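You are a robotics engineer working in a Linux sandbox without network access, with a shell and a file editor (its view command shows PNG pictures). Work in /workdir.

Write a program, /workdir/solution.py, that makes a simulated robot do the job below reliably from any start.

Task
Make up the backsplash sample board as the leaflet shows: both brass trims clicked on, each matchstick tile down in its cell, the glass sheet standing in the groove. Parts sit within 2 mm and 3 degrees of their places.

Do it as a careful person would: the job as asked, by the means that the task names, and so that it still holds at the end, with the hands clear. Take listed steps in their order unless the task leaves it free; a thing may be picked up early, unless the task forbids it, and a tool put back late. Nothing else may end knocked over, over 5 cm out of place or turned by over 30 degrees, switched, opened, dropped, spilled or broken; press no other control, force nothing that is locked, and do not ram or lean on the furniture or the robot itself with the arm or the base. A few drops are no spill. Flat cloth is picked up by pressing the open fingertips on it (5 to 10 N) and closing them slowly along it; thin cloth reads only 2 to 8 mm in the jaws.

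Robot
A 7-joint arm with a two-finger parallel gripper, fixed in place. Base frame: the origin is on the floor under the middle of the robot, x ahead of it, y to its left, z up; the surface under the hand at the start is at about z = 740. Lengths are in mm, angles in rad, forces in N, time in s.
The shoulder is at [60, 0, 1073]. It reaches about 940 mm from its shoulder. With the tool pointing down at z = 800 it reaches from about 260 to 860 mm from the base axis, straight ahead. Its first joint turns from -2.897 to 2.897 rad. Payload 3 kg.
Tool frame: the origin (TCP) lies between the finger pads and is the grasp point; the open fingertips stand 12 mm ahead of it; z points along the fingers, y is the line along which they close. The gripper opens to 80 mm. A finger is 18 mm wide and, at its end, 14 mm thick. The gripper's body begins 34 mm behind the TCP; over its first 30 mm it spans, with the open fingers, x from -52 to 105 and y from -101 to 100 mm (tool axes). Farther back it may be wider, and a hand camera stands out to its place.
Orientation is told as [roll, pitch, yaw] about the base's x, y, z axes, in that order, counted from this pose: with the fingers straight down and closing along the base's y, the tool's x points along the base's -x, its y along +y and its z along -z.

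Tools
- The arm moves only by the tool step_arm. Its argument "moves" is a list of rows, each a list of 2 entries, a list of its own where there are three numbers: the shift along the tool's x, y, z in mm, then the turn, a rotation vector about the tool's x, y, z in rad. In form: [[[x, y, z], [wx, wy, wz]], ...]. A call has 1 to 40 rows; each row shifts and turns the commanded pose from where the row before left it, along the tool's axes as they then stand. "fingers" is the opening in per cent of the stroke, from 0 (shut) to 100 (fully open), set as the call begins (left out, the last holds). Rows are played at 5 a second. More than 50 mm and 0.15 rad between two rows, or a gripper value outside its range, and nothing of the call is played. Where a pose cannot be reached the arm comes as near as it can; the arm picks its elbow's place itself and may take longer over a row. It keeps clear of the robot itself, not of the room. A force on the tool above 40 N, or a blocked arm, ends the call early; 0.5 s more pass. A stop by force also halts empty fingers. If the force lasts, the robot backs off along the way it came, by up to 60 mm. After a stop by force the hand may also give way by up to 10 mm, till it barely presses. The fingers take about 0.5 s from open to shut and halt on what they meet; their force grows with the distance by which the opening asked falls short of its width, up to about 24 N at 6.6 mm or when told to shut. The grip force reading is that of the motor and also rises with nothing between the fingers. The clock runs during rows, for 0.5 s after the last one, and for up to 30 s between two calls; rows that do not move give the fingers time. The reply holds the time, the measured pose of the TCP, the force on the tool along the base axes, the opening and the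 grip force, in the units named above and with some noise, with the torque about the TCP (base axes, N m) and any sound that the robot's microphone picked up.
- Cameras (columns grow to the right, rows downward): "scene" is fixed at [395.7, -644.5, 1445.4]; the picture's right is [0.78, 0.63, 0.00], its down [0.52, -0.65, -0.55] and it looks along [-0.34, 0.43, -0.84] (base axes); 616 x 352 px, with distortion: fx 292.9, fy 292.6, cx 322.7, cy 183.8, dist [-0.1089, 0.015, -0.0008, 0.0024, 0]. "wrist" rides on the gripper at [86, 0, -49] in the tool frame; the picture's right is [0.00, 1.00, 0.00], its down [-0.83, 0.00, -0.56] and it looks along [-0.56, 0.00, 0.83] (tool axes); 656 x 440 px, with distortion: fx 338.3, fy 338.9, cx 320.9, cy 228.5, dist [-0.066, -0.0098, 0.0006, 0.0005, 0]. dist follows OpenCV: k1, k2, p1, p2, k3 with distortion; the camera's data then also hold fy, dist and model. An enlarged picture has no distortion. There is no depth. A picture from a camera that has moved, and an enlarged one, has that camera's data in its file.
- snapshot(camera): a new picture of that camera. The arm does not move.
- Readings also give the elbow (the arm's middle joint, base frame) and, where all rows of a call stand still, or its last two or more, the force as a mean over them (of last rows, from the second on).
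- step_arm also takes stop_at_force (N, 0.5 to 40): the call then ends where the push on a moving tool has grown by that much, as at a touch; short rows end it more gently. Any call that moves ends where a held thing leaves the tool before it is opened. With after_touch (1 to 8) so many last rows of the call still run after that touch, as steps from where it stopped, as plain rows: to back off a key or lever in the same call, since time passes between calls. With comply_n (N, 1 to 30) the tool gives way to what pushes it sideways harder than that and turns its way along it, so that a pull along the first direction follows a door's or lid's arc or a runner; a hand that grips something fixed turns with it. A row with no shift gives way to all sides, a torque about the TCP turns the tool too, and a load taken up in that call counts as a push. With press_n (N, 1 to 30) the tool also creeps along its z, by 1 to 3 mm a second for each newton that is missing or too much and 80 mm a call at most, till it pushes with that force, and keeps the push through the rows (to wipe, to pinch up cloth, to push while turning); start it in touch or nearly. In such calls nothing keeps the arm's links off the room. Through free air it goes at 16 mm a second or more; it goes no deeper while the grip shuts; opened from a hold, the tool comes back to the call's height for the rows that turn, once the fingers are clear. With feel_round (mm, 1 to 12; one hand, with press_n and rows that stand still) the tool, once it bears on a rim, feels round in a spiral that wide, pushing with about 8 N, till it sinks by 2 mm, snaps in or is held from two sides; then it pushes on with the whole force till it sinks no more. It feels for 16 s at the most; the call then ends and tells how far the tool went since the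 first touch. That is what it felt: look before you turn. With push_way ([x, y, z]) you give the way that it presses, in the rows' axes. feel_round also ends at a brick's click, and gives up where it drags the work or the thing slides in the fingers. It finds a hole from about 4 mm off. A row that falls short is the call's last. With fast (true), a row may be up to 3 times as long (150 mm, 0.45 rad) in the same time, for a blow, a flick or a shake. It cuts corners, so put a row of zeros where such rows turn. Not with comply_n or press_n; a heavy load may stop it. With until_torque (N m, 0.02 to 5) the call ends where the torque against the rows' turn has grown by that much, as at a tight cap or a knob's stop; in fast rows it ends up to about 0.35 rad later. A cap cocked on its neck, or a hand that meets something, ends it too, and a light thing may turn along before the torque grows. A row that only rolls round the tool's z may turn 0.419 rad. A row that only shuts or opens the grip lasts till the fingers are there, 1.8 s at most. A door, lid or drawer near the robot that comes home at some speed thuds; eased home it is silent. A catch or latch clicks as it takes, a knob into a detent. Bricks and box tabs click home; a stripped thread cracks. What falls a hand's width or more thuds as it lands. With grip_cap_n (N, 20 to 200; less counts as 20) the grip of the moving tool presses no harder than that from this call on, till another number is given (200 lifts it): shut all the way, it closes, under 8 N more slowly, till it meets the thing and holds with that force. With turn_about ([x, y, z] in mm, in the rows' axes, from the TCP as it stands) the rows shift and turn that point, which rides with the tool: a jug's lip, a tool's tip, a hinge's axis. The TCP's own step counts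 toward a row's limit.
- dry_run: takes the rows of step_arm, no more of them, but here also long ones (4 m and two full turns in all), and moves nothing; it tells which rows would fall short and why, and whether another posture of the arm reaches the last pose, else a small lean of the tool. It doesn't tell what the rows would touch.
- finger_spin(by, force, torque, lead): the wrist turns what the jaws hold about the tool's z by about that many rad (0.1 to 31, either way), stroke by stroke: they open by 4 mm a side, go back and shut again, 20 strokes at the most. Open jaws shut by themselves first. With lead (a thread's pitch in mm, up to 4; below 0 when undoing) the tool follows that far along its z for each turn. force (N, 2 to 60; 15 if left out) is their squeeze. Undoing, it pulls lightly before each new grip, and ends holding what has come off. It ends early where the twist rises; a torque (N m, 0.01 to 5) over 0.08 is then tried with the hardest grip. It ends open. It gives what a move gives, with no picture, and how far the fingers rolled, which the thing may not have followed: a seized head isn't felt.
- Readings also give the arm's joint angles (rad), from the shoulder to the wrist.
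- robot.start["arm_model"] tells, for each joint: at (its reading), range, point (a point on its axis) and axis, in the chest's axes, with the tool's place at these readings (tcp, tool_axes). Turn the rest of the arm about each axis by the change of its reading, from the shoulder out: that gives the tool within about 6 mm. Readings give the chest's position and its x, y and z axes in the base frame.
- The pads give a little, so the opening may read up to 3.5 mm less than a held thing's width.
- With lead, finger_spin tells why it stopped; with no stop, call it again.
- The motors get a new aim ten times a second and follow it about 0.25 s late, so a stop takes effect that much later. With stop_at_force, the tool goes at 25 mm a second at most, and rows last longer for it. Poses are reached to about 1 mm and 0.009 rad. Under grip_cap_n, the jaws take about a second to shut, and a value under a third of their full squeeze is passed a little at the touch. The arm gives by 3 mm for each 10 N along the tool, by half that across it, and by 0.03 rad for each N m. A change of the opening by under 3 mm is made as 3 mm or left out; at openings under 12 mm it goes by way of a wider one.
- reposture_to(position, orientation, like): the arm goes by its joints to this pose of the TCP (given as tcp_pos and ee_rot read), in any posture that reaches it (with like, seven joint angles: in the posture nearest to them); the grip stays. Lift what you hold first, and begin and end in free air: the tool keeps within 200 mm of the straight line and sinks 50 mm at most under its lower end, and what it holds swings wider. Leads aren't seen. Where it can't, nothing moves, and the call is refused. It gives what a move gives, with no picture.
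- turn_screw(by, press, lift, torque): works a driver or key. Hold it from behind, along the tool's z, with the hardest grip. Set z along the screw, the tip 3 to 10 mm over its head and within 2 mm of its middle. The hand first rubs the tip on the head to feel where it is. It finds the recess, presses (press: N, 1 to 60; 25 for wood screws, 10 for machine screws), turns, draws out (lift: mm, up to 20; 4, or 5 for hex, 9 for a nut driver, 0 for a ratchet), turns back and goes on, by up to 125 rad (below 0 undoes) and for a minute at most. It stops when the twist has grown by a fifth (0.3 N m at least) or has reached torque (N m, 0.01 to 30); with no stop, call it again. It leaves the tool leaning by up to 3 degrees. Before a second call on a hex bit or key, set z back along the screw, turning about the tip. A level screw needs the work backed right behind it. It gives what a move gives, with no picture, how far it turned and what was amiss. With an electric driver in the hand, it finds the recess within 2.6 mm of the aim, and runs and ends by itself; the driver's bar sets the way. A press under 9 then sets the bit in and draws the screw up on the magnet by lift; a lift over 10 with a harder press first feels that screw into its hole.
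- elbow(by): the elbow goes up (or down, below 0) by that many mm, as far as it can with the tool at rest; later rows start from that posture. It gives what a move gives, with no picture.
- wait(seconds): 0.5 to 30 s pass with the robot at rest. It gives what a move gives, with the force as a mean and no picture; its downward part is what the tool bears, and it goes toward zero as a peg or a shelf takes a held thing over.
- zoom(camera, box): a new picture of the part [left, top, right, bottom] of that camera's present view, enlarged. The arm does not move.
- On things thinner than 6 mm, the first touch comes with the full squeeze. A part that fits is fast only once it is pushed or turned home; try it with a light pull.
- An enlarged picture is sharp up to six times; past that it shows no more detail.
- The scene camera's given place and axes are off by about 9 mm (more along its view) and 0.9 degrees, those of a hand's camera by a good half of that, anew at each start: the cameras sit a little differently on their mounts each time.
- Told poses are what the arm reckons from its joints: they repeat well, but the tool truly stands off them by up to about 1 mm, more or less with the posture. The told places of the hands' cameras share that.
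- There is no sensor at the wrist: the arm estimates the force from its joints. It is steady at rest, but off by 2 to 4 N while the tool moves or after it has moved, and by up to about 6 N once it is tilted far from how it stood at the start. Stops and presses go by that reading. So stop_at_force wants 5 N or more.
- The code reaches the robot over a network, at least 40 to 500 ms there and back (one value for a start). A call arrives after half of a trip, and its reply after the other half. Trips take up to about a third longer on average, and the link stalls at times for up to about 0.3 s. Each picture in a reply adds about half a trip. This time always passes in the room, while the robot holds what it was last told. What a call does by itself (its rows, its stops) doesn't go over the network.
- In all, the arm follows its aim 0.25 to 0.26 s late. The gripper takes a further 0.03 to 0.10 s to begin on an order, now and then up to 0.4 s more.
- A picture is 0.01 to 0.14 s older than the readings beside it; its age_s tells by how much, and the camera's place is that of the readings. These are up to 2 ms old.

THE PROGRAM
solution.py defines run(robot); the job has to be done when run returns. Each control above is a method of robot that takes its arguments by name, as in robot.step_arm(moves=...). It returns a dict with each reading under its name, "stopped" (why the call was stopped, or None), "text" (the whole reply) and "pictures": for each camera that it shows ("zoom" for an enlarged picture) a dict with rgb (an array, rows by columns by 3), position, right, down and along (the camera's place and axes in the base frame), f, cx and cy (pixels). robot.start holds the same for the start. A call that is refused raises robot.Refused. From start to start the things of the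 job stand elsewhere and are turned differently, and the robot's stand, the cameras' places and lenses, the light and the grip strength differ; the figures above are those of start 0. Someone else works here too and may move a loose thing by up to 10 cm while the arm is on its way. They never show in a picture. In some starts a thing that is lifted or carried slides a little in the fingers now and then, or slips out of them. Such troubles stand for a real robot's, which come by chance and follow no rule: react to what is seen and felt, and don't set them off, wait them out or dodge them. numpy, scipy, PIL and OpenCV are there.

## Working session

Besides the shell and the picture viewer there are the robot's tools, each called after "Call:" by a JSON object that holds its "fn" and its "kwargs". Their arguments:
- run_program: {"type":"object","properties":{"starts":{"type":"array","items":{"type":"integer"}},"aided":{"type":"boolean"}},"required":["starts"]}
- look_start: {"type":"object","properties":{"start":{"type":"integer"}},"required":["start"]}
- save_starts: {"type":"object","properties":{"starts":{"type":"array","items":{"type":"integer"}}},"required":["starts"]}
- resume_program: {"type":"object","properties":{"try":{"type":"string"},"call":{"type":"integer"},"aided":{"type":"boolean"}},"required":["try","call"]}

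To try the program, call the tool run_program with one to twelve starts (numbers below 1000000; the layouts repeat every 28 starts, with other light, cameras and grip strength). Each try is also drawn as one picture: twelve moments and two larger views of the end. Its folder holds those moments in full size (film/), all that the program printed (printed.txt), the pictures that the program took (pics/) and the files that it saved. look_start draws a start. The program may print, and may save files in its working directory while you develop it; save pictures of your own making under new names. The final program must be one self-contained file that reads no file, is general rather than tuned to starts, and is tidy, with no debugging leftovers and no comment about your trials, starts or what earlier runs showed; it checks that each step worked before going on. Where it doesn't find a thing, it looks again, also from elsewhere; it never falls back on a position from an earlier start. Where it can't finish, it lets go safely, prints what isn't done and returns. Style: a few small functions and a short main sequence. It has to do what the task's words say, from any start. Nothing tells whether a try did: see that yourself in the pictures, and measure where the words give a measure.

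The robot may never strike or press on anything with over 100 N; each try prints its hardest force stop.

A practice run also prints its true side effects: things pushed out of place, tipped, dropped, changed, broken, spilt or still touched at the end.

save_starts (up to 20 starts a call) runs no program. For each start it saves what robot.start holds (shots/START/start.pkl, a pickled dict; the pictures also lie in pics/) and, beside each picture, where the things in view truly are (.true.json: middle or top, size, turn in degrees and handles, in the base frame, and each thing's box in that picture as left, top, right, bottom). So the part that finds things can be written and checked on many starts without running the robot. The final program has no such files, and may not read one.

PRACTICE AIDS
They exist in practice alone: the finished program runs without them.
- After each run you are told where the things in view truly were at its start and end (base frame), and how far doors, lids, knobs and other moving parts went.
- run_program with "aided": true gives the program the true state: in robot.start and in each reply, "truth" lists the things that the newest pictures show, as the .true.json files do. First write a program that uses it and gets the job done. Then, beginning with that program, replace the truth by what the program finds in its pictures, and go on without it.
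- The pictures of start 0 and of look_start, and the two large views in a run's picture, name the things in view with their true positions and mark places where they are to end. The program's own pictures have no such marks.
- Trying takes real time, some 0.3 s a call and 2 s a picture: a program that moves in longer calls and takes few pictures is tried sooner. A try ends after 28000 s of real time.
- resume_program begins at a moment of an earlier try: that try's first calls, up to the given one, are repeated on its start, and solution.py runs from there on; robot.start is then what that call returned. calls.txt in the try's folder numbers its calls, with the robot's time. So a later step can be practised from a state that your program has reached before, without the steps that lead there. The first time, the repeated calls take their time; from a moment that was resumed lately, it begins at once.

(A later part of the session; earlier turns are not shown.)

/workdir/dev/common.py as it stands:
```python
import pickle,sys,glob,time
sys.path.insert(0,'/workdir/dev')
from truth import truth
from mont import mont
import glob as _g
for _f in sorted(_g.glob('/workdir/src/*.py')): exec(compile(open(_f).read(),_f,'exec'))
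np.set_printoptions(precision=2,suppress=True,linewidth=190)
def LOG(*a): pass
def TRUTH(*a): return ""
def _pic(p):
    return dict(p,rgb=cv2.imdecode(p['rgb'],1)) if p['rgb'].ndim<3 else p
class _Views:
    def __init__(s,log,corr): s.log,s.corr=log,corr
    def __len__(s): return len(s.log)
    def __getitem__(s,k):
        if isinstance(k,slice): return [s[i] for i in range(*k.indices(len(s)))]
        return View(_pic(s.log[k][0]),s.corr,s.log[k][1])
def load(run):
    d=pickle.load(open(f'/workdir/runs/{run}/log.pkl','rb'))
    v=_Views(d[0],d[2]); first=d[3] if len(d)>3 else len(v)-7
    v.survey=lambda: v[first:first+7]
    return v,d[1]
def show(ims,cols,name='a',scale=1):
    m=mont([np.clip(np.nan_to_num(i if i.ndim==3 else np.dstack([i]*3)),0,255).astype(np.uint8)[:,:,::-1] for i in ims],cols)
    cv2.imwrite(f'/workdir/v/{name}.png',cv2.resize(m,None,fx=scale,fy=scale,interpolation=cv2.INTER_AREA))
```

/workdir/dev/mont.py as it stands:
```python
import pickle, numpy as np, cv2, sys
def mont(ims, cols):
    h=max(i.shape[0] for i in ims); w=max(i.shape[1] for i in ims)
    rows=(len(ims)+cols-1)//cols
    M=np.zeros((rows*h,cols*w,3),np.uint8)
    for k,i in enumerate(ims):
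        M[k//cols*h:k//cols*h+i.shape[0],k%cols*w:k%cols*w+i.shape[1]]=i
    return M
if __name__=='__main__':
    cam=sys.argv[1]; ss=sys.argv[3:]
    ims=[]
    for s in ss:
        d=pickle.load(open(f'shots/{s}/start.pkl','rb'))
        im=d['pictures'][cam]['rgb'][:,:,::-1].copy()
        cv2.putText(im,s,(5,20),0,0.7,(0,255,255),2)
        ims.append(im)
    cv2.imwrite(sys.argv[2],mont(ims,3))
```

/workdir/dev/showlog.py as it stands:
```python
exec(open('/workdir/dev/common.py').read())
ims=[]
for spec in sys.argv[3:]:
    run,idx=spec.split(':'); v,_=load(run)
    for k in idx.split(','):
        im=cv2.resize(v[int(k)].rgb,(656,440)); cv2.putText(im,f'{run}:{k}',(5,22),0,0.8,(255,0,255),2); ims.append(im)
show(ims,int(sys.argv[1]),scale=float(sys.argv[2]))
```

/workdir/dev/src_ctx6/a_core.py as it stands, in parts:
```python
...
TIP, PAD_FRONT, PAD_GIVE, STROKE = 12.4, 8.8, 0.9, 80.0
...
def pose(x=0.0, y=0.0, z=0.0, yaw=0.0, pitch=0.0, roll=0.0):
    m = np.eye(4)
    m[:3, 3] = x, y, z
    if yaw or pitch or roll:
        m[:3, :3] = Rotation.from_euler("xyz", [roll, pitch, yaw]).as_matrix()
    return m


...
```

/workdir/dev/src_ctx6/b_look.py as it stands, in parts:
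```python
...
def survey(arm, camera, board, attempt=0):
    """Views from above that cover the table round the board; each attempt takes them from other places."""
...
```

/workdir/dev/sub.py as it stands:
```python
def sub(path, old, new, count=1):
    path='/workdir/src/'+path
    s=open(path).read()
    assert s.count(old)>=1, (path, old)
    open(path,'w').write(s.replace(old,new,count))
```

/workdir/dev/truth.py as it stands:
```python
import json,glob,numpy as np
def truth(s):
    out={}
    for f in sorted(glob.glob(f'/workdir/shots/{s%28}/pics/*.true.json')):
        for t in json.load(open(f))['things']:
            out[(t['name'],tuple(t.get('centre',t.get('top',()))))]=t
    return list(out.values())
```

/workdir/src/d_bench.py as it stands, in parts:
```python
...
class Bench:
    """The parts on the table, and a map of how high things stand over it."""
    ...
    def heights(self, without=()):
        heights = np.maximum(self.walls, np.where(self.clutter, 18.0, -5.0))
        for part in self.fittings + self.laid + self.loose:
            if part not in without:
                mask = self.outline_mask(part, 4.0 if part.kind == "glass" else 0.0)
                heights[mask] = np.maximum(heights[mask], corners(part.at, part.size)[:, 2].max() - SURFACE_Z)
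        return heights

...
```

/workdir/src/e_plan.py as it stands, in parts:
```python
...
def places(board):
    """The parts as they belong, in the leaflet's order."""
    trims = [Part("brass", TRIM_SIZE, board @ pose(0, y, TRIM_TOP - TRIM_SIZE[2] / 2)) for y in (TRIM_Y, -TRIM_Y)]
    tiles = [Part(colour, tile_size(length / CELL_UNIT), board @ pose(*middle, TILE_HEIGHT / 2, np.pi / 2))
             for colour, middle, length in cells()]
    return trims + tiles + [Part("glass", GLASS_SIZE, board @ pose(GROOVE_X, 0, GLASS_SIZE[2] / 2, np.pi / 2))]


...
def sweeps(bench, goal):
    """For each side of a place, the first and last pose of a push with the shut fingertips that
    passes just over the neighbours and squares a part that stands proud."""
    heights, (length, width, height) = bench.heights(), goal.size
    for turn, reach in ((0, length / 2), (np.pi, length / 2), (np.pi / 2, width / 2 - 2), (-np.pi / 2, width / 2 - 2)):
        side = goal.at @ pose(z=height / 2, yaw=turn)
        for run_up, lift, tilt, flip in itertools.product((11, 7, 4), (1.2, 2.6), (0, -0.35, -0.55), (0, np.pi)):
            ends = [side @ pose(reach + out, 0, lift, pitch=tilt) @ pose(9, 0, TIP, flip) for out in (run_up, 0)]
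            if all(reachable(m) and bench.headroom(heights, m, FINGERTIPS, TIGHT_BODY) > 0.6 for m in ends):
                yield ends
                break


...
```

Call:
{"fn": "run_program", "kwargs": {"starts": [23,24,25,26,27,32,43,45]}}

```text
start 23: the program ran to its end; ended at 804 s after 417 calls; force stops 0; side effects: none; picture: runs/033_start23/film.png
truly, at the start (base frame, mm): medium matchstick tile middle [420.0, 332.0, 745.0], turned 164.0 degrees; short matchstick tile middle [659.0, -343.0, 745.0], turned -53.0 degrees; medium matchstick tile middle [539.0, 169.0, 745.0], turned 7.0 degrees; long matchstick tile middle [711.0, -45.0, 745.0], turned 65.0 degrees; long matchstick tile middle [329.0, 204.0, 745.0], turned 16.0 degrees; short matchstick tile middle [704.0, 484.0, 745.0], turned 27.0 degrees; medium matchstick tile middle [514.0, -268.0, 745.0], turned 151.0 degrees; medium matchstick tile middle [354.0, -133.0, 745.0], turned 47.0 degrees; medium matchstick tile middle [573.0, 313.0, 745.0], turned -135.0 degrees; medium matchstick tile middle [528.0, 410.0, 745.0], turned -54.0 degrees; short matchstick tile middle [492.0, 249.0, 745.0], turned -36.0 degrees; long matchstick tile middle [728.0, 111.0, 745.0], turned 93.0 degrees; long matchstick tile middle [761.0, -216.0, 745.0], turned 40.0 degrees; short matchstick tile middle [476.0, -441.0, 745.0], turned -162.0 degrees; long matchstick tile middle [452.0, -332.0, 745.0], turned 163.0 degrees; short matchstick tile middle [674.0, -435.0, 745.0], turned -113.0 degrees
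truly, at the end (base frame, mm): medium matchstick tile middle [542.0, 13.0, 766.0], turned 90.0 degrees; short matchstick tile middle [485.0, 78.0, 766.0], turned -90.0 degrees; medium matchstick tile middle [579.0, -65.0, 766.0], turned -90.0 degrees; long matchstick tile middle [561.0, 52.0, 766.0], turned 90.0 degrees; long matchstick tile middle [484.0, 0.0, 766.0], turned -90.0 degrees; short matchstick tile middle [484.0, -78.0, 766.0], turned -90.0 degrees; medium matchstick tile middle [580.0, 65.0, 766.0], turned -90.0 degrees; medium matchstick tile middle [522.0, -13.0, 766.0], turned 90.0 degrees; medium matchstick tile middle [522.0, 65.0, 766.0], turned -90.0 degrees; medium matchstick tile middle [541.0, -65.0, 766.0], turned -90.0 degrees; short matchstick tile middle [522.0, -78.0, 766.0], turned -90.0 degrees; long matchstick tile middle [504.0, 52.0, 766.0], turned 90.0 degrees; long matchstick tile middle [503.0, -52.0, 766.0], turned 90.0 degrees; short matchstick tile middle [579.0, 0.0, 766.0], turned -89.0 degrees; long matchstick tile middle [560.0, -52.0, 766.0], turned -90.0 degrees; short matchstick tile middle [542.0, 78.0, 766.0], turned -89.0 degrees
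The board is made up.

start 24: the program ran to its end; ended at 672 s after 408 calls; force stops 0; side effects: none; picture: runs/033_start24/film.png
truly, at the start (base frame, mm): medium matchstick tile middle [720.0, 91.0, 745.0], turned -118.0 degrees; short matchstick tile middle [800.0, -254.0, 745.0], turned -87.0 degrees; medium matchstick tile middle [336.0, 254.0, 745.0], turned 46.0 degrees; long matchstick tile middle [559.0, -256.0, 745.0], turned -168.0 degrees; long matchstick tile middle [803.0, 381.0, 745.0], turned -53.0 degrees; short matchstick tile middle [617.0, 360.0, 745.0], turned -65.0 degrees; medium matchstick tile middle [633.0, -374.0, 745.0], turned -81.0 degrees; medium matchstick tile middle [374.0, -259.0, 745.0], turned -154.0 degrees; medium matchstick tile middle [493.0, 195.0, 745.0], turned 93.0 degrees; medium matchstick tile middle [511.0, 374.0, 745.0], turned -132.0 degrees; short matchstick tile middle [544.0, 310.0, 745.0], turned 12.0 degrees; long matchstick tile middle [622.0, 231.0, 745.0], turned -125.0 degrees; long matchstick tile middle [716.0, -343.0, 745.0], turned 21.0 degrees; short matchstick tile middle [726.0, -38.0, 745.0], turned -52.0 degrees; long matchstick tile middle [666.0, -456.0, 745.0], turned 0.0 degrees; short matchstick tile middle [547.0, -355.0, 745.0], turned 10.0 degrees
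truly, at the end (base frame, mm): medium matchstick tile middle [580.0, 65.0, 766.0], turned -90.0 degrees; short matchstick tile middle [484.0, 78.0, 766.0], turned -90.0 degrees; medium matchstick tile middle [580.0, -65.0, 766.0], turned -90.0 degrees; long matchstick tile middle [561.0, 52.0, 766.0], turned -90.0 degrees; long matchstick tile middle [485.0, 0.0, 766.0], turned -90.0 degrees; short matchstick tile middle [484.0, -78.0, 766.0], turned -90.0 degrees; medium matchstick tile middle [541.0, 13.0, 766.0], turned -90.0 degrees; medium matchstick tile middle [542.0, -65.0, 766.0], turned -90.0 degrees; medium matchstick tile middle [523.0, 65.0, 766.0], turned 91.0 degrees; medium matchstick tile middle [523.0, -13.0, 766.0], turned -90.0 degrees; short matchstick tile middle [523.0, -78.0, 766.0], turned -90.0 degrees; long matchstick tile middle [503.0, 52.0, 766.0], turned -90.0 degrees; long matchstick tile middle [504.0, -52.0, 766.0], turned 90.0 degrees; short matchstick tile middle [580.0, 0.0, 766.0], turned -90.0 degrees; long matchstick tile middle [561.0, -52.0, 766.0], turned 90.0 degrees; short matchstick tile middle [542.0, 78.0, 766.0], turned 90.0 degrees
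The board is made up.

start 25: the program ran to its end; ended at 870 s after 444 calls; force stops 0; side effects: none; picture: runs/033_start25/film.png
truly, at the start (base frame, mm): medium matchstick tile middle [738.0, 122.0, 745.0], turned 123.0 degrees; short matchstick tile middle [432.0, -38.0, 745.0], turned -66.0 degrees; medium matchstick tile middle [507.0, 410.0, 745.0], turned 95.0 degrees; long matchstick tile middle [385.0, -139.0, 745.0], turned -140.0 degrees; long matchstick tile middle [583.0, 278.0, 745.0], turned -10.0 degrees; short matchstick tile middle [691.0, 473.0, 745.0], turned 116.0 degrees; medium matchstick tile middle [848.0, -317.0, 745.0], turned -132.0 degrees; medium matchstick tile middle [532.0, -408.0, 745.0], turned -117.0 degrees; medium matchstick tile middle [629.0, 383.0, 745.0], turned -161.0 degrees; medium matchstick tile middle [715.0, 320.0, 745.0], turned -132.0 degrees; short matchstick tile middle [431.0, 204.0, 745.0], turned 38.0 degrees; long matchstick tile middle [486.0, 277.0, 745.0], turned -90.0 degrees; long matchstick tile middle [453.0, -343.0, 745.0], turned 100.0 degrees; short matchstick tile middle [849.0, -258.0, 745.0], turned -173.0 degrees; long matchstick tile middle [817.0, -445.0, 745.0], turned 157.0 degrees; short matchstick tile middle [723.0, -332.0, 745.0], turned 165.0 degrees
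truly, at the end (base frame, mm): medium matchstick tile middle [630.0, 15.0, 766.0], turned 90.0 degrees; short matchstick tile middle [630.0, -50.0, 766.0], turned -90.0 degrees; medium matchstick tile middle [629.0, -115.0, 766.0], turned 90.0 degrees; long matchstick tile middle [610.0, 2.0, 766.0], turned -90.0 degrees; long matchstick tile middle [610.0, -101.0, 766.0], turned -90.0 degrees; short matchstick tile middle [534.0, -128.0, 766.0], turned 90.0 degrees; medium matchstick tile middle [592.0, -37.0, 766.0], turned -90.0 degrees; medium matchstick tile middle [592.0, -115.0, 766.0], turned -90.0 degrees; medium matchstick tile middle [572.0, 15.0, 766.0], turned 90.0 degrees; medium matchstick tile middle [573.0, -63.0, 766.0], turned -91.0 degrees; short matchstick tile middle [572.0, -128.0, 766.0], turned -90.0 degrees; long matchstick tile middle [554.0, 2.0, 766.0], turned -90.0 degrees; long matchstick tile middle [553.0, -102.0, 766.0], turned 90.0 degrees; short matchstick tile middle [534.0, 28.0, 766.0], turned -90.0 degrees; long matchstick tile middle [534.0, -50.0, 766.0], turned -90.0 degrees; short matchstick tile middle [592.0, 28.0, 766.0], turned -89.0 degrees
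The board is made up.

start 26: the program ran to its end; ended at 927 s after 452 calls; force stops 0; side effects: none; picture: runs/033_start26/film.png
truly, at the start (base frame, mm): medium matchstick tile middle [612.0, 104.0, 745.0], turned 106.0 degrees; short matchstick tile middle [405.0, -228.0, 745.0], turned 32.0 degrees; medium matchstick tile middle [719.0, 280.0, 745.0], turned -155.0 degrees; long matchstick tile middle [428.0, -474.0, 745.0], turned 178.0 degrees; long matchstick tile middle [426.0, 264.0, 745.0], turned -30.0 degrees; short matchstick tile middle [507.0, 222.0, 745.0], turned 72.0 degrees; medium matchstick tile middle [566.0, -372.0, 745.0], turned 9.0 degrees; medium matchstick tile middle [809.0, -359.0, 745.0], turned -139.0 degrees; medium matchstick tile middle [320.0, 116.0, 745.0], turned -161.0 degrees; medium matchstick tile middle [490.0, 376.0, 745.0], turned 159.0 degrees; short matchstick tile middle [406.0, 127.0, 745.0], turned -8.0 degrees; long matchstick tile middle [674.0, 106.0, 745.0], turned -96.0 degrees; long matchstick tile middle [590.0, -489.0, 745.0], turned -170.0 degrees; short matchstick tile middle [709.0, -509.0, 745.0], turned 58.0 degrees; long matchstick tile middle [706.0, -202.0, 745.0], turned -140.0 degrees; short matchstick tile middle [670.0, -410.0, 745.0], turned 163.0 degrees
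truly, at the end (base frame, mm): medium matchstick tile middle [542.0, -87.0, 766.0], turned 90.0 degrees; short matchstick tile middle [580.0, -100.0, 766.0], turned 90.0 degrees; medium matchstick tile middle [579.0, -165.0, 766.0], turned 90.0 degrees; long matchstick tile middle [560.0, -48.0, 766.0], turned -90.0 degrees; long matchstick tile middle [560.0, -152.0, 766.0], turned -90.0 degrees; short matchstick tile middle [484.0, -178.0, 766.0], turned -90.0 degrees; medium matchstick tile middle [580.0, -35.0, 766.0], turned 90.0 degrees; medium matchstick tile middle [523.0, -113.0, 766.0], turned -90.0 degrees; medium matchstick tile middle [523.0, -35.0, 766.0], turned 90.0 degrees; medium matchstick tile middle [541.0, -165.0, 766.0], turned 90.0 degrees; short matchstick tile middle [522.0, -178.0, 766.0], turned -90.0 degrees; long matchstick tile middle [504.0, -48.0, 766.0], turned -90.0 degrees; long matchstick tile middle [503.0, -152.0, 766.0], turned -90.0 degrees; short matchstick tile middle [485.0, -22.0, 766.0], turned 90.0 degrees; long matchstick tile middle [485.0, -100.0, 766.0], turned -90.0 degrees; short matchstick tile middle [542.0, -22.0, 766.0], turned -90.0 degrees
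The board is made up.

start 27: the program ran to its end; ended at 689 s after 413 calls; force stops 0; side effects: none; picture: runs/033_start27/film.png
truly, at the start (base frame, mm): medium matchstick tile middle [749.0, 97.0, 745.0], turned -89.0 degrees; short matchstick tile middle [444.0, -21.0, 745.0], turned -163.0 degrees; medium matchstick tile middle [379.0, 106.0, 745.0], turned -163.0 degrees; long matchstick tile middle [498.0, -223.0, 745.0], turned -23.0 degrees; long matchstick tile middle [412.0, 374.0, 745.0], turned -66.0 degrees; short matchstick tile middle [466.0, 385.0, 745.0], turned -81.0 degrees; medium matchstick tile middle [637.0, -310.0, 745.0], turned -10.0 degrees; medium matchstick tile middle [468.0, -472.0, 745.0], turned 126.0 degrees; medium matchstick tile middle [566.0, 513.0, 745.0], turned 2.0 degrees; medium matchstick tile middle [734.0, 456.0, 745.0], turned -150.0 degrees; short matchstick tile middle [559.0, 251.0, 745.0], turned -11.0 degrees; long matchstick tile middle [759.0, -66.0, 745.0], turned 92.0 degrees; long matchstick tile middle [377.0, -381.0, 745.0], turned -145.0 degrees; short matchstick tile middle [559.0, -286.0, 745.0], turned -7.0 degrees; long matchstick tile middle [649.0, -402.0, 745.0], turned 145.0 degrees; short matchstick tile middle [753.0, -273.0, 745.0], turned -173.0 degrees
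truly, at the end (base frame, mm): medium matchstick tile middle [629.0, 65.0, 766.0], turned -90.0 degrees; short matchstick tile middle [629.0, 0.0, 766.0], turned -90.0 degrees; medium matchstick tile middle [629.0, -65.0, 766.0], turned 90.0 degrees; long matchstick tile middle [611.0, 52.0, 766.0], turned -90.0 degrees; long matchstick tile middle [534.0, 0.0, 766.0], turned -90.0 degrees; short matchstick tile middle [592.0, 78.0, 766.0], turned -90.0 degrees; medium matchstick tile middle [591.0, 13.0, 766.0], turned 90.0 degrees; medium matchstick tile middle [592.0, -65.0, 766.0], turned 90.0 degrees; medium matchstick tile middle [573.0, 65.0, 766.0], turned -90.0 degrees; medium matchstick tile middle [573.0, -13.0, 766.0], turned 90.0 degrees; short matchstick tile middle [572.0, -78.0, 766.0], turned -90.0 degrees; long matchstick tile middle [553.0, 52.0, 766.0], turned 90.0 degrees; long matchstick tile middle [553.0, -52.0, 766.0], turned -90.0 degrees; short matchstick tile middle [534.0, 78.0, 766.0], turned 90.0 degrees; long matchstick tile middle [611.0, -52.0, 766.0], turned 90.0 degrees; short matchstick tile middle [534.0, -78.0, 766.0], turned 91.0 degrees
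The board is made up.

start 32: the program ran to its end; ended at 833 s after 460 calls; force stops 0; side effects: none; picture: runs/033_start32/film.png
truly, at the start (base frame, mm): medium matchstick tile middle [571.0, 197.0, 745.0], turned -50.0 degrees; short matchstick tile middle [822.0, -286.0, 745.0], turned -174.0 degrees; medium matchstick tile middle [489.0, 364.0, 745.0], turned 1.0 degrees; long matchstick tile middle [348.0, -353.0, 745.0], turned 38.0 degrees; long matchstick tile middle [482.0, 467.0, 745.0], turned 90.0 degrees; short matchstick tile middle [653.0, 163.0, 745.0], turned 164.0 degrees; medium matchstick tile middle [595.0, -246.0, 745.0], turned -3.0 degrees; medium matchstick tile middle [299.0, -180.0, 745.0], turned 11.0 degrees; medium matchstick tile middle [392.0, 370.0, 745.0], turned 45.0 degrees; medium matchstick tile middle [701.0, 279.0, 745.0], turned -79.0 degrees; short matchstick tile middle [359.0, 230.0, 745.0], turned -23.0 degrees; long matchstick tile middle [656.0, 387.0, 745.0], turned 24.0 degrees; long matchstick tile middle [783.0, -176.0, 745.0], turned 125.0 degrees; short matchstick tile middle [632.0, -332.0, 745.0], turned 162.0 degrees; long matchstick tile middle [653.0, -460.0, 745.0], turned -80.0 degrees; short matchstick tile middle [267.0, -84.0, 745.0], turned 130.0 degrees
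truly, at the end (base frame, mm): medium matchstick tile middle [580.0, 65.0, 766.0], turned -90.0 degrees; short matchstick tile middle [484.0, 78.0, 766.0], turned -90.0 degrees; medium matchstick tile middle [580.0, -65.0, 766.0], turned -90.0 degrees; long matchstick tile middle [561.0, 52.0, 766.0], turned 90.0 degrees; long matchstick tile middle [484.0, 0.0, 766.0], turned 90.0 degrees; short matchstick tile middle [541.0, 78.0, 766.0], turned 90.0 degrees; medium matchstick tile middle [541.0, 13.0, 766.0], turned 90.0 degrees; medium matchstick tile middle [523.0, -13.0, 766.0], turned 90.0 degrees; medium matchstick tile middle [523.0, 65.0, 766.0], turned 90.0 degrees; medium matchstick tile middle [541.0, -65.0, 766.0], turned -90.0 degrees; short matchstick tile middle [523.0, -78.0, 766.0], turned -89.0 degrees; long matchstick tile middle [504.0, 52.0, 766.0], turned -90.0 degrees; long matchstick tile middle [504.0, -52.0, 766.0], turned -90.0 degrees; short matchstick tile middle [579.0, 0.0, 766.0], turned -90.0 degrees; long matchstick tile middle [561.0, -52.0, 766.0], turned -90.0 degrees; short matchstick tile middle [484.0, -78.0, 766.0], turned 90.0 degrees
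The board is made up.

start 43: the program ran to its end; ended at 827 s after 476 calls; force stops 0; side effects: none; picture: runs/033_start43/film.png
truly, at the start (base frame, mm): medium matchstick tile middle [699.0, 273.0, 745.0], turned 114.0 degrees; short matchstick tile middle [494.0, -337.0, 745.0], turned -32.0 degrees; medium matchstick tile middle [611.0, 335.0, 745.0], turned 28.0 degrees; long matchstick tile middle [314.0, 93.0, 745.0], turned 54.0 degrees; long matchstick tile middle [346.0, 318.0, 745.0], turned 150.0 degrees; short matchstick tile middle [711.0, 67.0, 745.0], turned -87.0 degrees; medium matchstick tile middle [563.0, -217.0, 745.0], turned 0.0 degrees; medium matchstick tile middle [435.0, -255.0, 745.0], turned 117.0 degrees; medium matchstick tile middle [401.0, 232.0, 745.0], turned 7.0 degrees; medium matchstick tile middle [560.0, 454.0, 745.0], turned -146.0 degrees; short matchstick tile middle [483.0, 336.0, 745.0], turned -21.0 degrees; long matchstick tile middle [601.0, 269.0, 745.0], turned -4.0 degrees; long matchstick tile middle [691.0, -340.0, 745.0], turned 165.0 degrees; short matchstick tile middle [409.0, 74.0, 745.0], turned 140.0 degrees; long matchstick tile middle [796.0, -134.0, 745.0], turned -138.0 degrees; short matchstick tile middle [295.0, -56.0, 745.0], turned -82.0 degrees
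truly, at the end (base frame, mm): medium matchstick tile middle [580.0, 165.0, 766.0], turned 90.0 degrees; short matchstick tile middle [579.0, 100.0, 766.0], turned 90.0 degrees; medium matchstick tile middle [580.0, 35.0, 766.0], turned 90.0 degrees; long matchstick tile middle [561.0, 152.0, 766.0], turned 90.0 degrees; long matchstick tile middle [484.0, 100.0, 766.0], turned 90.0 degrees; short matchstick tile middle [542.0, 178.0, 766.0], turned 90.0 degrees; medium matchstick tile middle [542.0, 113.0, 766.0], turned 89.0 degrees; medium matchstick tile middle [523.0, 87.0, 766.0], turned 91.0 degrees; medium matchstick tile middle [522.0, 165.0, 766.0], turned 90.0 degrees; medium matchstick tile middle [541.0, 35.0, 766.0], turned 90.0 degrees; short matchstick tile middle [522.0, 22.0, 766.0], turned -90.0 degrees; long matchstick tile middle [503.0, 152.0, 766.0], turned -90.0 degrees; long matchstick tile middle [504.0, 48.0, 766.0], turned -90.0 degrees; short matchstick tile middle [485.0, 178.0, 766.0], turned -90.0 degrees; long matchstick tile middle [561.0, 48.0, 766.0], turned -90.0 degrees; short matchstick tile middle [485.0, 22.0, 766.0], turned -90.0 degrees
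The board is made up.

start 45: the program ran to its end; ended at 884 s after 446 calls; force stops 1, the hardest at 40 N; side effects: none; picture: runs/033_start45/film.png
truly, at the start (base frame, mm): medium matchstick tile middle [454.0, 659.0, 745.0], turned -89.0 degrees; short matchstick tile middle [519.0, 197.0, 745.0], turned -51.0 degrees; medium matchstick tile middle [409.0, 734.0, 745.0], turned 18.0 degrees; long matchstick tile middle [668.0, 187.0, 745.0], turned -91.0 degrees; long matchstick tile middle [41.0, 524.0, 745.0], turned -28.0 degrees; short matchstick tile middle [176.0, 424.0, 745.0], turned -162.0 degrees; medium matchstick tile middle [676.0, 476.0, 745.0], turned 52.0 degrees; medium matchstick tile middle [752.0, 450.0, 745.0], turned -76.0 degrees; medium matchstick tile middle [250.0, 747.0, 745.0], turned 141.0 degrees; medium matchstick tile middle [151.0, 697.0, 745.0], turned 27.0 degrees; short matchstick tile middle [299.0, 537.0, 745.0], turned 13.0 degrees; long matchstick tile middle [51.0, 639.0, 745.0], turned -129.0 degrees; long matchstick tile middle [749.0, 162.0, 745.0], turned 44.0 degrees; short matchstick tile middle [776.0, 288.0, 745.0], turned 70.0 degrees; long matchstick tile middle [860.0, 198.0, 745.0], turned 38.0 degrees; short matchstick tile middle [351.0, 294.0, 745.0], turned 118.0 degrees
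truly, at the end (base frame, mm): medium matchstick tile middle [469.0, 491.0, 766.0], turned -45.0 degrees; short matchstick tile middle [393.0, 433.0, 766.0], turned -45.0 degrees; medium matchstick tile middle [562.0, 399.0, 766.0], turned -45.0 degrees; long matchstick tile middle [466.0, 469.0, 766.0], turned -45.0 degrees; long matchstick tile middle [539.0, 395.0, 766.0], turned -45.0 degrees; short matchstick tile middle [434.0, 474.0, 766.0], turned 135.0 degrees; medium matchstick tile middle [480.0, 427.0, 766.0], turned 135.0 degrees; medium matchstick tile middle [485.0, 395.0, 766.0], turned -45.0 degrees; medium matchstick tile middle [429.0, 451.0, 766.0], turned 135.0 degrees; medium matchstick tile middle [534.0, 372.0, 766.0], turned -45.0 degrees; short matchstick tile middle [531.0, 349.0, 766.0], turned -44.0 degrees; long matchstick tile middle [425.0, 428.0, 766.0], turned 134.0 degrees; long matchstick tile middle [499.0, 354.0, 766.0], turned 135.0 degrees; short matchstick tile middle [516.0, 445.0, 766.0], turned 135.0 degrees; long matchstick tile middle [449.0, 378.0, 766.0], turned 135.0 degrees; short matchstick tile middle [504.0, 322.0, 766.0], turned 135.0 degrees
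The board is made up.
```

```bash
cd /workdir; python dev/ev.py runs/033_start*; grep -h "glass error" runs/033_*/log.txt; grep -h "limit at 40" runs/033_*/log.txt | cut -c1-200
```

```text
033_start23 0:SLID 3:SLID 5:sl 13:sl 17:sl 18:ge2
033_start24 0:pf 2:rp 5:sl 16:sl 18:ge
033_start25 1:SLID 2:rp 8:sl,SLID 9:pf 15:sl 16:sl 17:sl,lo 18:ge
033_start26 2:rp 3:ns 11:sl,rp 15:sl2 16:pf,sl 18:ge3
033_start27 2:rp 5:hn 6:SLID 8:sl 11:sl 14:SLID 17:sl 18:ge
033_start32 0:pf,rp 1:sl,rp 2:rp 3:sl 8:sl 10:rp 15:sl 17:sl2,rp 18:ge2,rp
033_start43 0:ns,sl 2:ns,rp 3:ns 4:ns 6:rp 17:ns4,sl,sw6 18:ge2,rp
033_start45 4:sl 5:pf 11:sl4 12:f40 15:sl 16:sl 18:ge
glass error -1.04 0.27 -0.52
glass error -0.21 -0.17 -0.46
glass error -0.37 -0.11 -0.49
glass error -0.59 0.1 -0.02
glass error -0.69 -5.17 -0.81
glass error -1.13 -0.14 -0.6
glass error -0.02 -0.24 -0.57
glass error -0.14 -0.03 -0.02
glass error -1.59 -0.14 -0.09
glass error -0.11 0.07 0.17
glass error -1.76 -0.1 -0.14
glass error -0.21 -0.03 0.05
glass error -0.58 -0.48 -0.56
  EVENT 314 626.4 None stopped in row 1: the force on the tool passed its limit at 40 N (the readings are from after the stop); the commanded pose is now the measured one [529.9, 349.8, 783.1] 21.1
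```

View /workdir/runs/033_start45/film.png

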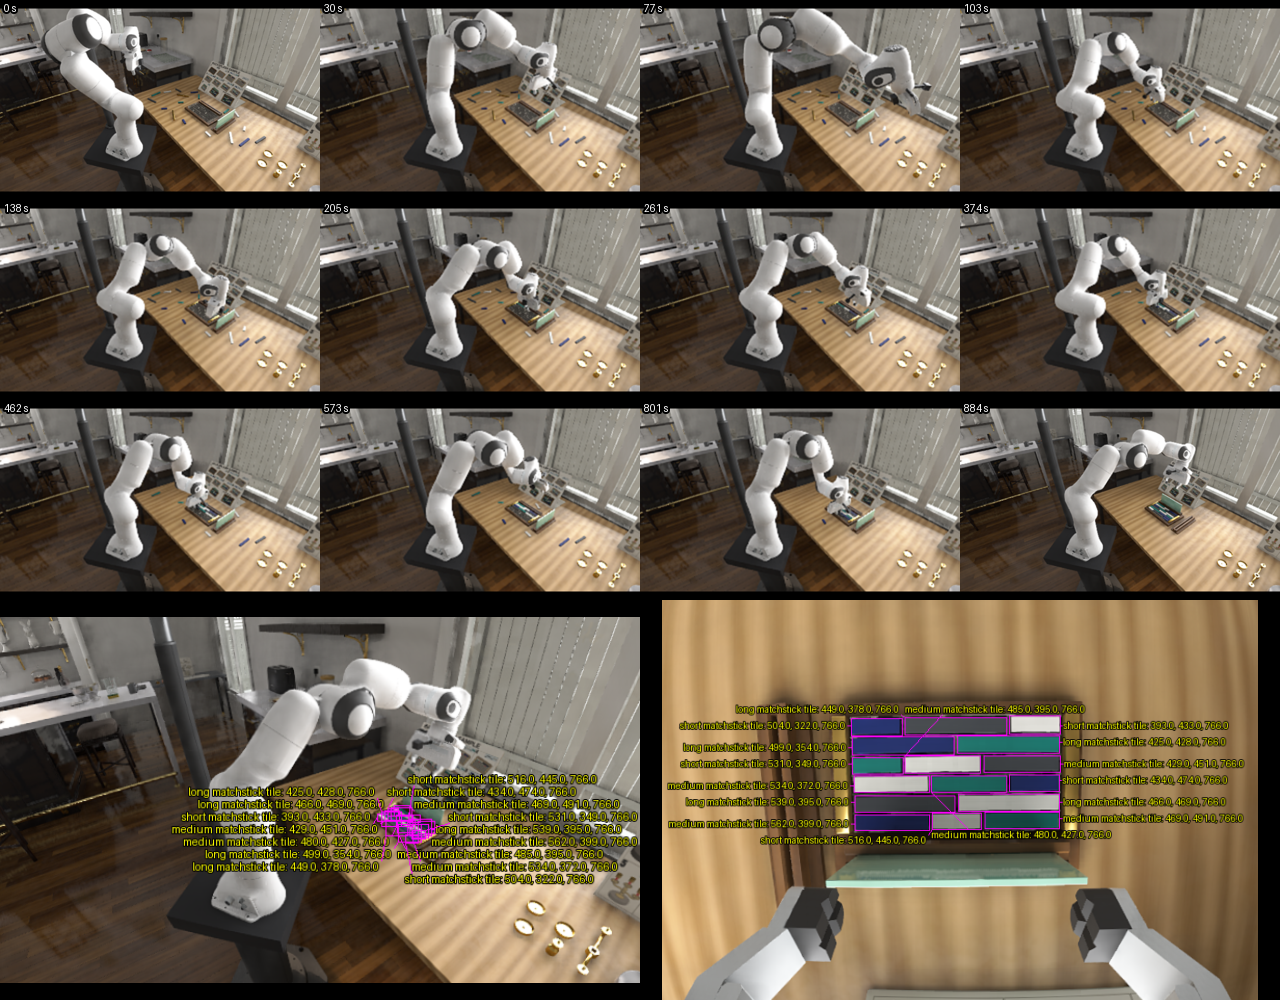

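```bash
cd /workdir && python dev/ev.py 033_start45:12,11 033_start43:0,2,3,4,17 033_start26:3 40
```

```text
033_start45 ===== 12 teal 48.0 call 302
grip [299.18 536.77] 587.65 [0. 0.] 15.0 29.0 turn -0.91
v70 hover (([-0.67, 1.42, -0.33]), (1.0))
gripped 15.0 14.2 30.9 -0.02
v71 in hand [ 0.37 0.16 -10.44] [ 0.37 0.16 -0.05] 1.0 0.64 1.0
v72 in hand [ 0.23 0.21 -10.28] [-0.14 0.06 0.16] 1.0 0.64 1.0
down [-0.46 0.03 0.02] 784.0 [-0.5, 1.1, 2.0] False
 EVENT 314 626.4 None stopped in row 1: the force on the tool passed its limit at 40 N (the readings are from after the stop); the commanded pose is now the measured one 
pressed 0.22 [-1.6, 0.1, 3.1] 2 tilt 0.0
v73 laid [ 0.15 -0.09 0.67] 1.0
033_start45 ===== 11 white 74.0 call 248
slide [753.87 452.15 763.81] 828.19 by [-13. 7.49 -1.2 ] turn 3.14 tilt 0.18 refused 0
touched False -4.0
v62 fallen? 0.0 [ 114.93 -102.18 3. ] 0.43
slide [767.8 427.28 763.81] 826.77 by [-12.99 7.5 -1.2 ] turn 3.18 tilt 0.18 refused 0
touched True 0.12
slid [0.8, 0.5, 4.8] None
v63 fallen? 0.0 [ 114.57 -102.75 3. ] 0.48
slide [735.11 488.23 764.73] 833.16 by [-25.93 15.09 -1.2 ] turn -0.03 tilt 0.35 refused 0
touched True -0.12
slid [0.0, -0.7, 4.4] None
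v64 fallen? 0.0 [ 99.86 -91.07 22. ] 0.75
slide [701.06 508.07 767.44] 817.98 by [-105.11 57.89 -1.2 ] turn 3.16 tilt 0.59 refused 0
touched True 0.12
slid [1.5, 1.3, 7.2] None
v65 fallen? 0.05 [ 72.25 -16.65 22. ] 0.45
grip [611.66 533.11] 767.16 [0. 0.] 74.0 80.0 turn -0.47
v66 hover (([ 0.3 , -1.13, -0.03]), (1.0))
gripped 74.0 73.3 31.3 -0.74
v67 in hand [-0.16 0.14 -9.59] [-0.16 0.14 0.06] 1.0 0.39 1.0
v68 in hand [ 0.02 0.2 -9.83] [ 0.18 0.07 -0.24] 1.0 0.73 1.0
down [-0.32 1.4 -0.78] 784.0 [0.4, 1.1, 2.7] False
pressed -0.18 [-0.6, 1.7, 2.7] 2 tilt 0.0
v69 laid [-0.24 -0.13 0.29] 1.0
033_start43 ===== 0 brass 115.6 call 30
grip [658.25 509.17] 785.59 [0. 0.] 13.8 27.8 turn 0.22
v15 hover (([-2.93, -0.36, -0.37]), (0.96))
gripped 13.8 13.2 45.0 -0.82
v16 in hand [ 0.07 0.02 -11.06] [ 0.07 0.02 -0.48] 0.95 0.6 0.98
v17 in hand [ -0.08 -0.06 -11.01] [-0.16 -0.08 0.06] 1.0 0.79 1.0
down [ 0.64 -0.02 3.44] 779.4 [-1.1, 0.5, -0.5] True
pressed 3.84 [-1.5, 0.4, 0.0] 0 tilt 0.0
v18 laid [ 0.36 -0.95 -0.51] 0.75
v19 NOT SEATED [ 0.44 -0.45 -0.5 ] 0.9
slide [533.48 214.82 785.2 ] 519.94 by [ 0. 0. -1.2] turn -0.0 tilt 0.0 refused 0
touched True 4.48
slid [-1.1, -0.1, -0.9] None
 EVENT 60 108.7 snap stopped in row 12: the force on the tool changed by as much as was asked; the commanded pose now lies on the row's line, as far along as the tool got
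pressed 0.54 [-3.8, -0.9, 2.7] 1 tilt 0.0
v20 laid [-1.55 -0.4 -0.44] 0.92
033_start43 ===== 2 teal 74.0 call 80
reposture [0.204, -0.229, 0.009, 2.468, 0.0, 0.902, 0.009] [ 0.24 0.77 -0.03 -0. 0. -0. ] None
grip [704.55 274.5 ] 700.57 [0. 0.] 74.0 80.0 turn 0.02
v25 hover (([-1.37, -3.13, -0.07]), (1.0))
gripped 74.0 72.8 44.8 -0.03
v26 in hand [-0.3 -0.02 -9.58] [-0.3 -0.02 0.78] 1.0 0.64 0.93
v27 in hand [-0.53 -0.02 -9.43] [-0.23 0. 0.15] 1.0 0.68 1.0
down [0.42 0.09 0.9 ] 785.8 [-1.0, -0.8, 2.3] False
pressed 1.4 [-0.3, 0.2, 0.2] 2 tilt 0.0
v28 laid [-0.36 -0.58 -0.13] 0.77
v29 NOT SEATED [-0.55 0.74 0.37] 1.0
033_start43 ===== 3 white 48.0 call 103
grip [ 498.93 -339.07] 554.64 [0. 0.] 48.0 62.0 turn 1.66
v30 hover (([-3.44, 0.59, 0.39]), (1.0))
gripped 48.0 47.2 45.6 -0.11
v31 in hand [ 0.34 -0.2 -9.89] [ 0.34 -0.2 0.39] 0.98 0.55 0.82
v32 in hand [-0.33 -0.18 -9.52] [-0.67 0.02 0.37] 1.0 0.45 1.0
down [ 0.32 -0.42 0.42] 784.0 [-1.5, 0.2, -0.5] True
pressed 1.32 [-1.8, 0.3, -0.2] 2 tilt 0.0
v33 laid [0.69 1.06 0.02] 1.0
v34 NOT SEATED [-0.24 1.21 0.07] 1.0
033_start43 ===== 4 blue 74.0 call 124
grip [615.03 335.71] 648.66 [0. 0.] 74.0 80.0 turn 1.53
v35 hover (([-2.56, 2.38, -0.69]), (1.0))
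gripped 74.0 72.8 44.4 -0.12
v36 in hand [ 0.13 -0.14 -9.69] [ 0.13 -0.14 0.59] 1.0 0.39 0.8
v37 in hand [ 0.13 -0.23 -9.59] [ 0. -0.1 0.1] 1.0 0.64 1.0
down [ 0.49 -0.43 1.1 ] 785.8 [-0.4, 1.0, 0.2] True
pressed 1.5 [-2.1, -0.9, 1.0] 2 tilt 0.0
v38 laid [0.4 0.51 0.39] 1.0
v39 NOT SEATED [0.05 0.51 0.53] 1.0
033_start43 ===== 17 blue 48.0 call 363
slide [295.52 -57.89 764.73] 242.53 by [ 51.44 -38.08 -1.2 ] turn 0.39 tilt 0.35 refused 0
touched True 0.36
slid [-1.3, 0.7, -1.0] None
v88 fallen? 0.0 [ 2.87 4.7 15. ] 0.43
grip [324.68 -82.86] 277.35 [0. 0.] 15.0 29.0 turn -1.12
v89 hover (([ 1.3 , -1.41, -0.68]), (1.0))
gripped 15.0 13.6 45.1 -0.15
v90 in hand [ 0.49 -0.22 -11.82] [ 0.49 -0.22 -1.57] 0.93 0.61 0.59
v91 in hand [ 0.25 -0.16 -11.47] [-0.24 0.06 0.35] 1.0 0.64 0.93
down [ 0.23 -0.17 0.05] 784.0 [-2.2, 0.5, -0.5] False
pressed 3.55 [-0.7, 0.0, -0.5] 2 tilt 0.0
v92 laid [-1.96 -1.17 -0.08] 1.0
v93 NOT SEATED [ 0.78 -0.27 -0.02] 1.0
sweep [33. -0. 18.6] 0.0 True None
sweep [-28.2 -0. 22.33] 0.35 True None
pressed 3.41 [-0.5, 1.1, -0.6] 2 tilt 0.0
v94 laid [-1.78 -0.04 0.13] 0.61
v95 NOT SEATED [-2.27 3.61 -0.19] 1.0
sweep [33. -0. 18.6] 0.0 True None
sweep [-28.2 -0. 22.33] 0.35 True None
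pressed 3.23 [-1.1, 0.0, 0.9] 2 tilt 0.0
v96 laid [-2.18 0.03 1.36] 0.64
v97 NOT SEATED [-2.31 3.83 -0.14] 0.88
sweep [33. -0. 18.6] 0.0 True None
sweep [-28.2 -0. 22.33] 0.35 True None
pressed 3.16 [-2.7, 0.8, 1.2] 2 tilt 0.0
v98 laid [-2.08 0.18 0.92] 0.66
v99 NOT SEATED [-2.33 4.74 1.51] 0.9
pressed -1.46 [-1.1, -0.2, -0.7] 2 tilt 0.0
033_start26 ===== 3 white 48.0 call 86
grip [ 403.11 -227.37] 411.61 [0. 0.] 48.0 62.0 turn -0.38
v27 hover (([-0.43, -0.73, -2.52]), (1.0))
gripped 48.0 46.9 22.9 0.16
v28 in hand [ -0.6 0.25 -10.83] [-0.6 0.25 -0.26] 1.0 0.39 0.73
v29 in hand [ -0.75 0.16 -10.79] [-0.15 -0.1 0.03] 1.0 0.68 1.0
down [ 0.56 0.09 -0.29] 784.0 [0.0, 2.9, 1.4] False
pressed -1.29 [2.0, 1.7, 0.5] 2 tilt 0.0
v30 laid [-0.14 -0.67 0.09] 1.0
v31 NOT SEATED [-0.3 -0.46 -0.13] 1.0
```

```bash
cd /workdir && python dev/showlog.py 3 0.75 033_start43:90,91,92,93,94,95,98,99,100
```

```text
(no output)
```

View /workdir/v/a.png

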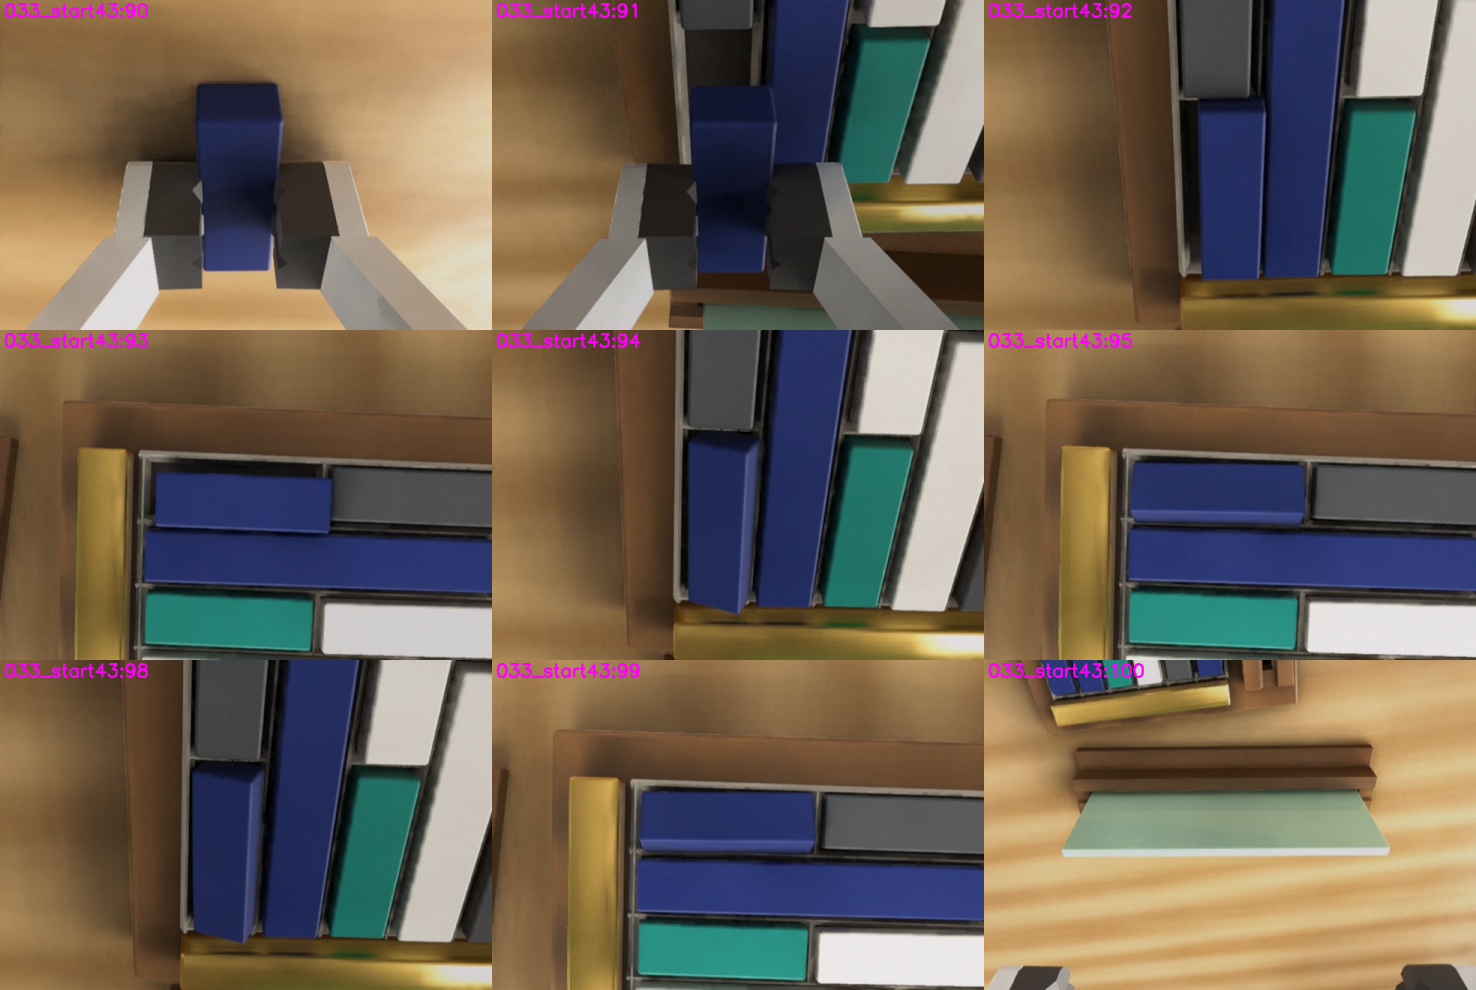

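```bash
cd /workdir && python - <<'EOF'
exec(open('dev/sub.py').read())
sub('e_plan.py','''        for run_up, lift, tilt, flip in itertools.product((11, 7, 4), (1.2, 2.6), (0, -0.35, -0.55), (0, np.pi)):
            ends = [side @ pose(reach + out, 0, lift, pitch=tilt) @ pose(9, 0, TIP, flip) for out in (run_up, 0)]
''','''        for run_up, lift, tilt, tip in itertools.product((11, 7, 4), (1.2, 2.6), (0, -0.35, -0.55), tips):
            ends = [side @ pose(reach + out, 0, lift, pitch=tilt) @ tip for out in (run_up, 0)]
''')
sub('e_plan.py','''    heights, (length, width, height) = bench.heights(), goal.size
''','''    heights, (length, width, height) = bench.heights(), goal.size
    tips = [pose(half, 0, TIP, turn) for half, turn in ((9, 0), (9, np.pi), (14, np.pi / 2), (14, -np.pi / 2))]
''')
EOF
cat > dev/t_sweep.py <<'EOF'
exec(open('/workdir/dev/common.py').read())
for run in sys.argv[1:]:
    v,board=load(run); b=Bench(board,v.survey()); G=places(board); b.loose=[p for p in b.loose if p.kind=='glass']
    out=[]
    for g in G[:-1]:
        out.append(len(list(sweeps(b,g)))); b.laid.append(g)
    print(run,out)
EOF
python dev/t_sweep.py 033_start43 033_start45 033_start25; python dev/showlog.py 4 0.5 033_start43:0,1,8,9,10,11,12,13
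```

```text
033_start43 [4, 4, 4, 4, 4, 4, 4, 4, 4, 4, 4, 4, 4, 4, 4, 4, 4, 4]
033_start45 [4, 4, 4, 4, 4, 4, 4, 4, 4, 4, 4, 4, 4, 4, 4, 4, 4, 4]
033_start25 [4, 4, 4, 4, 4, 4, 4, 4, 4, 4, 4, 4, 4, 4, 4, 4, 4, 4]
```

View /workdir/v/a.png

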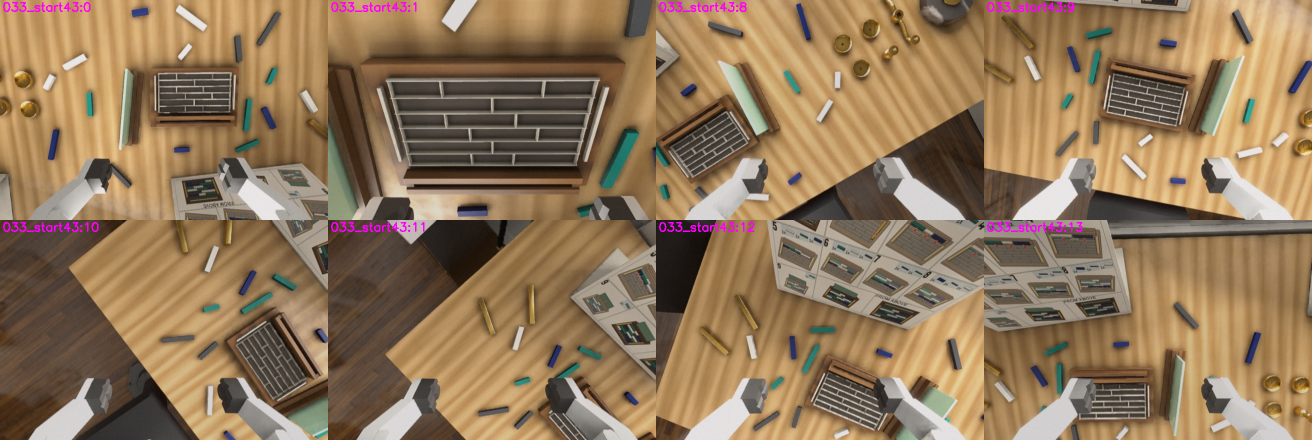

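```bash
cd /workdir && ls v | head -60; ls runs/002_start1/pics | head -30; python - <<'EOF'
exec(open('/workdir/dev/common.py').read())
v,b=load('033_start43'); print(v[12].rgb.shape)
cv2.imwrite('/workdir/v/a.png',v[12].rgb[:,:,::-1].astype(np.uint8))
EOF
```

```text
a.png
b.png
000_scene.json
000_scene.png
000_wrist.json
000_wrist.png
(444, 656, 3)
```

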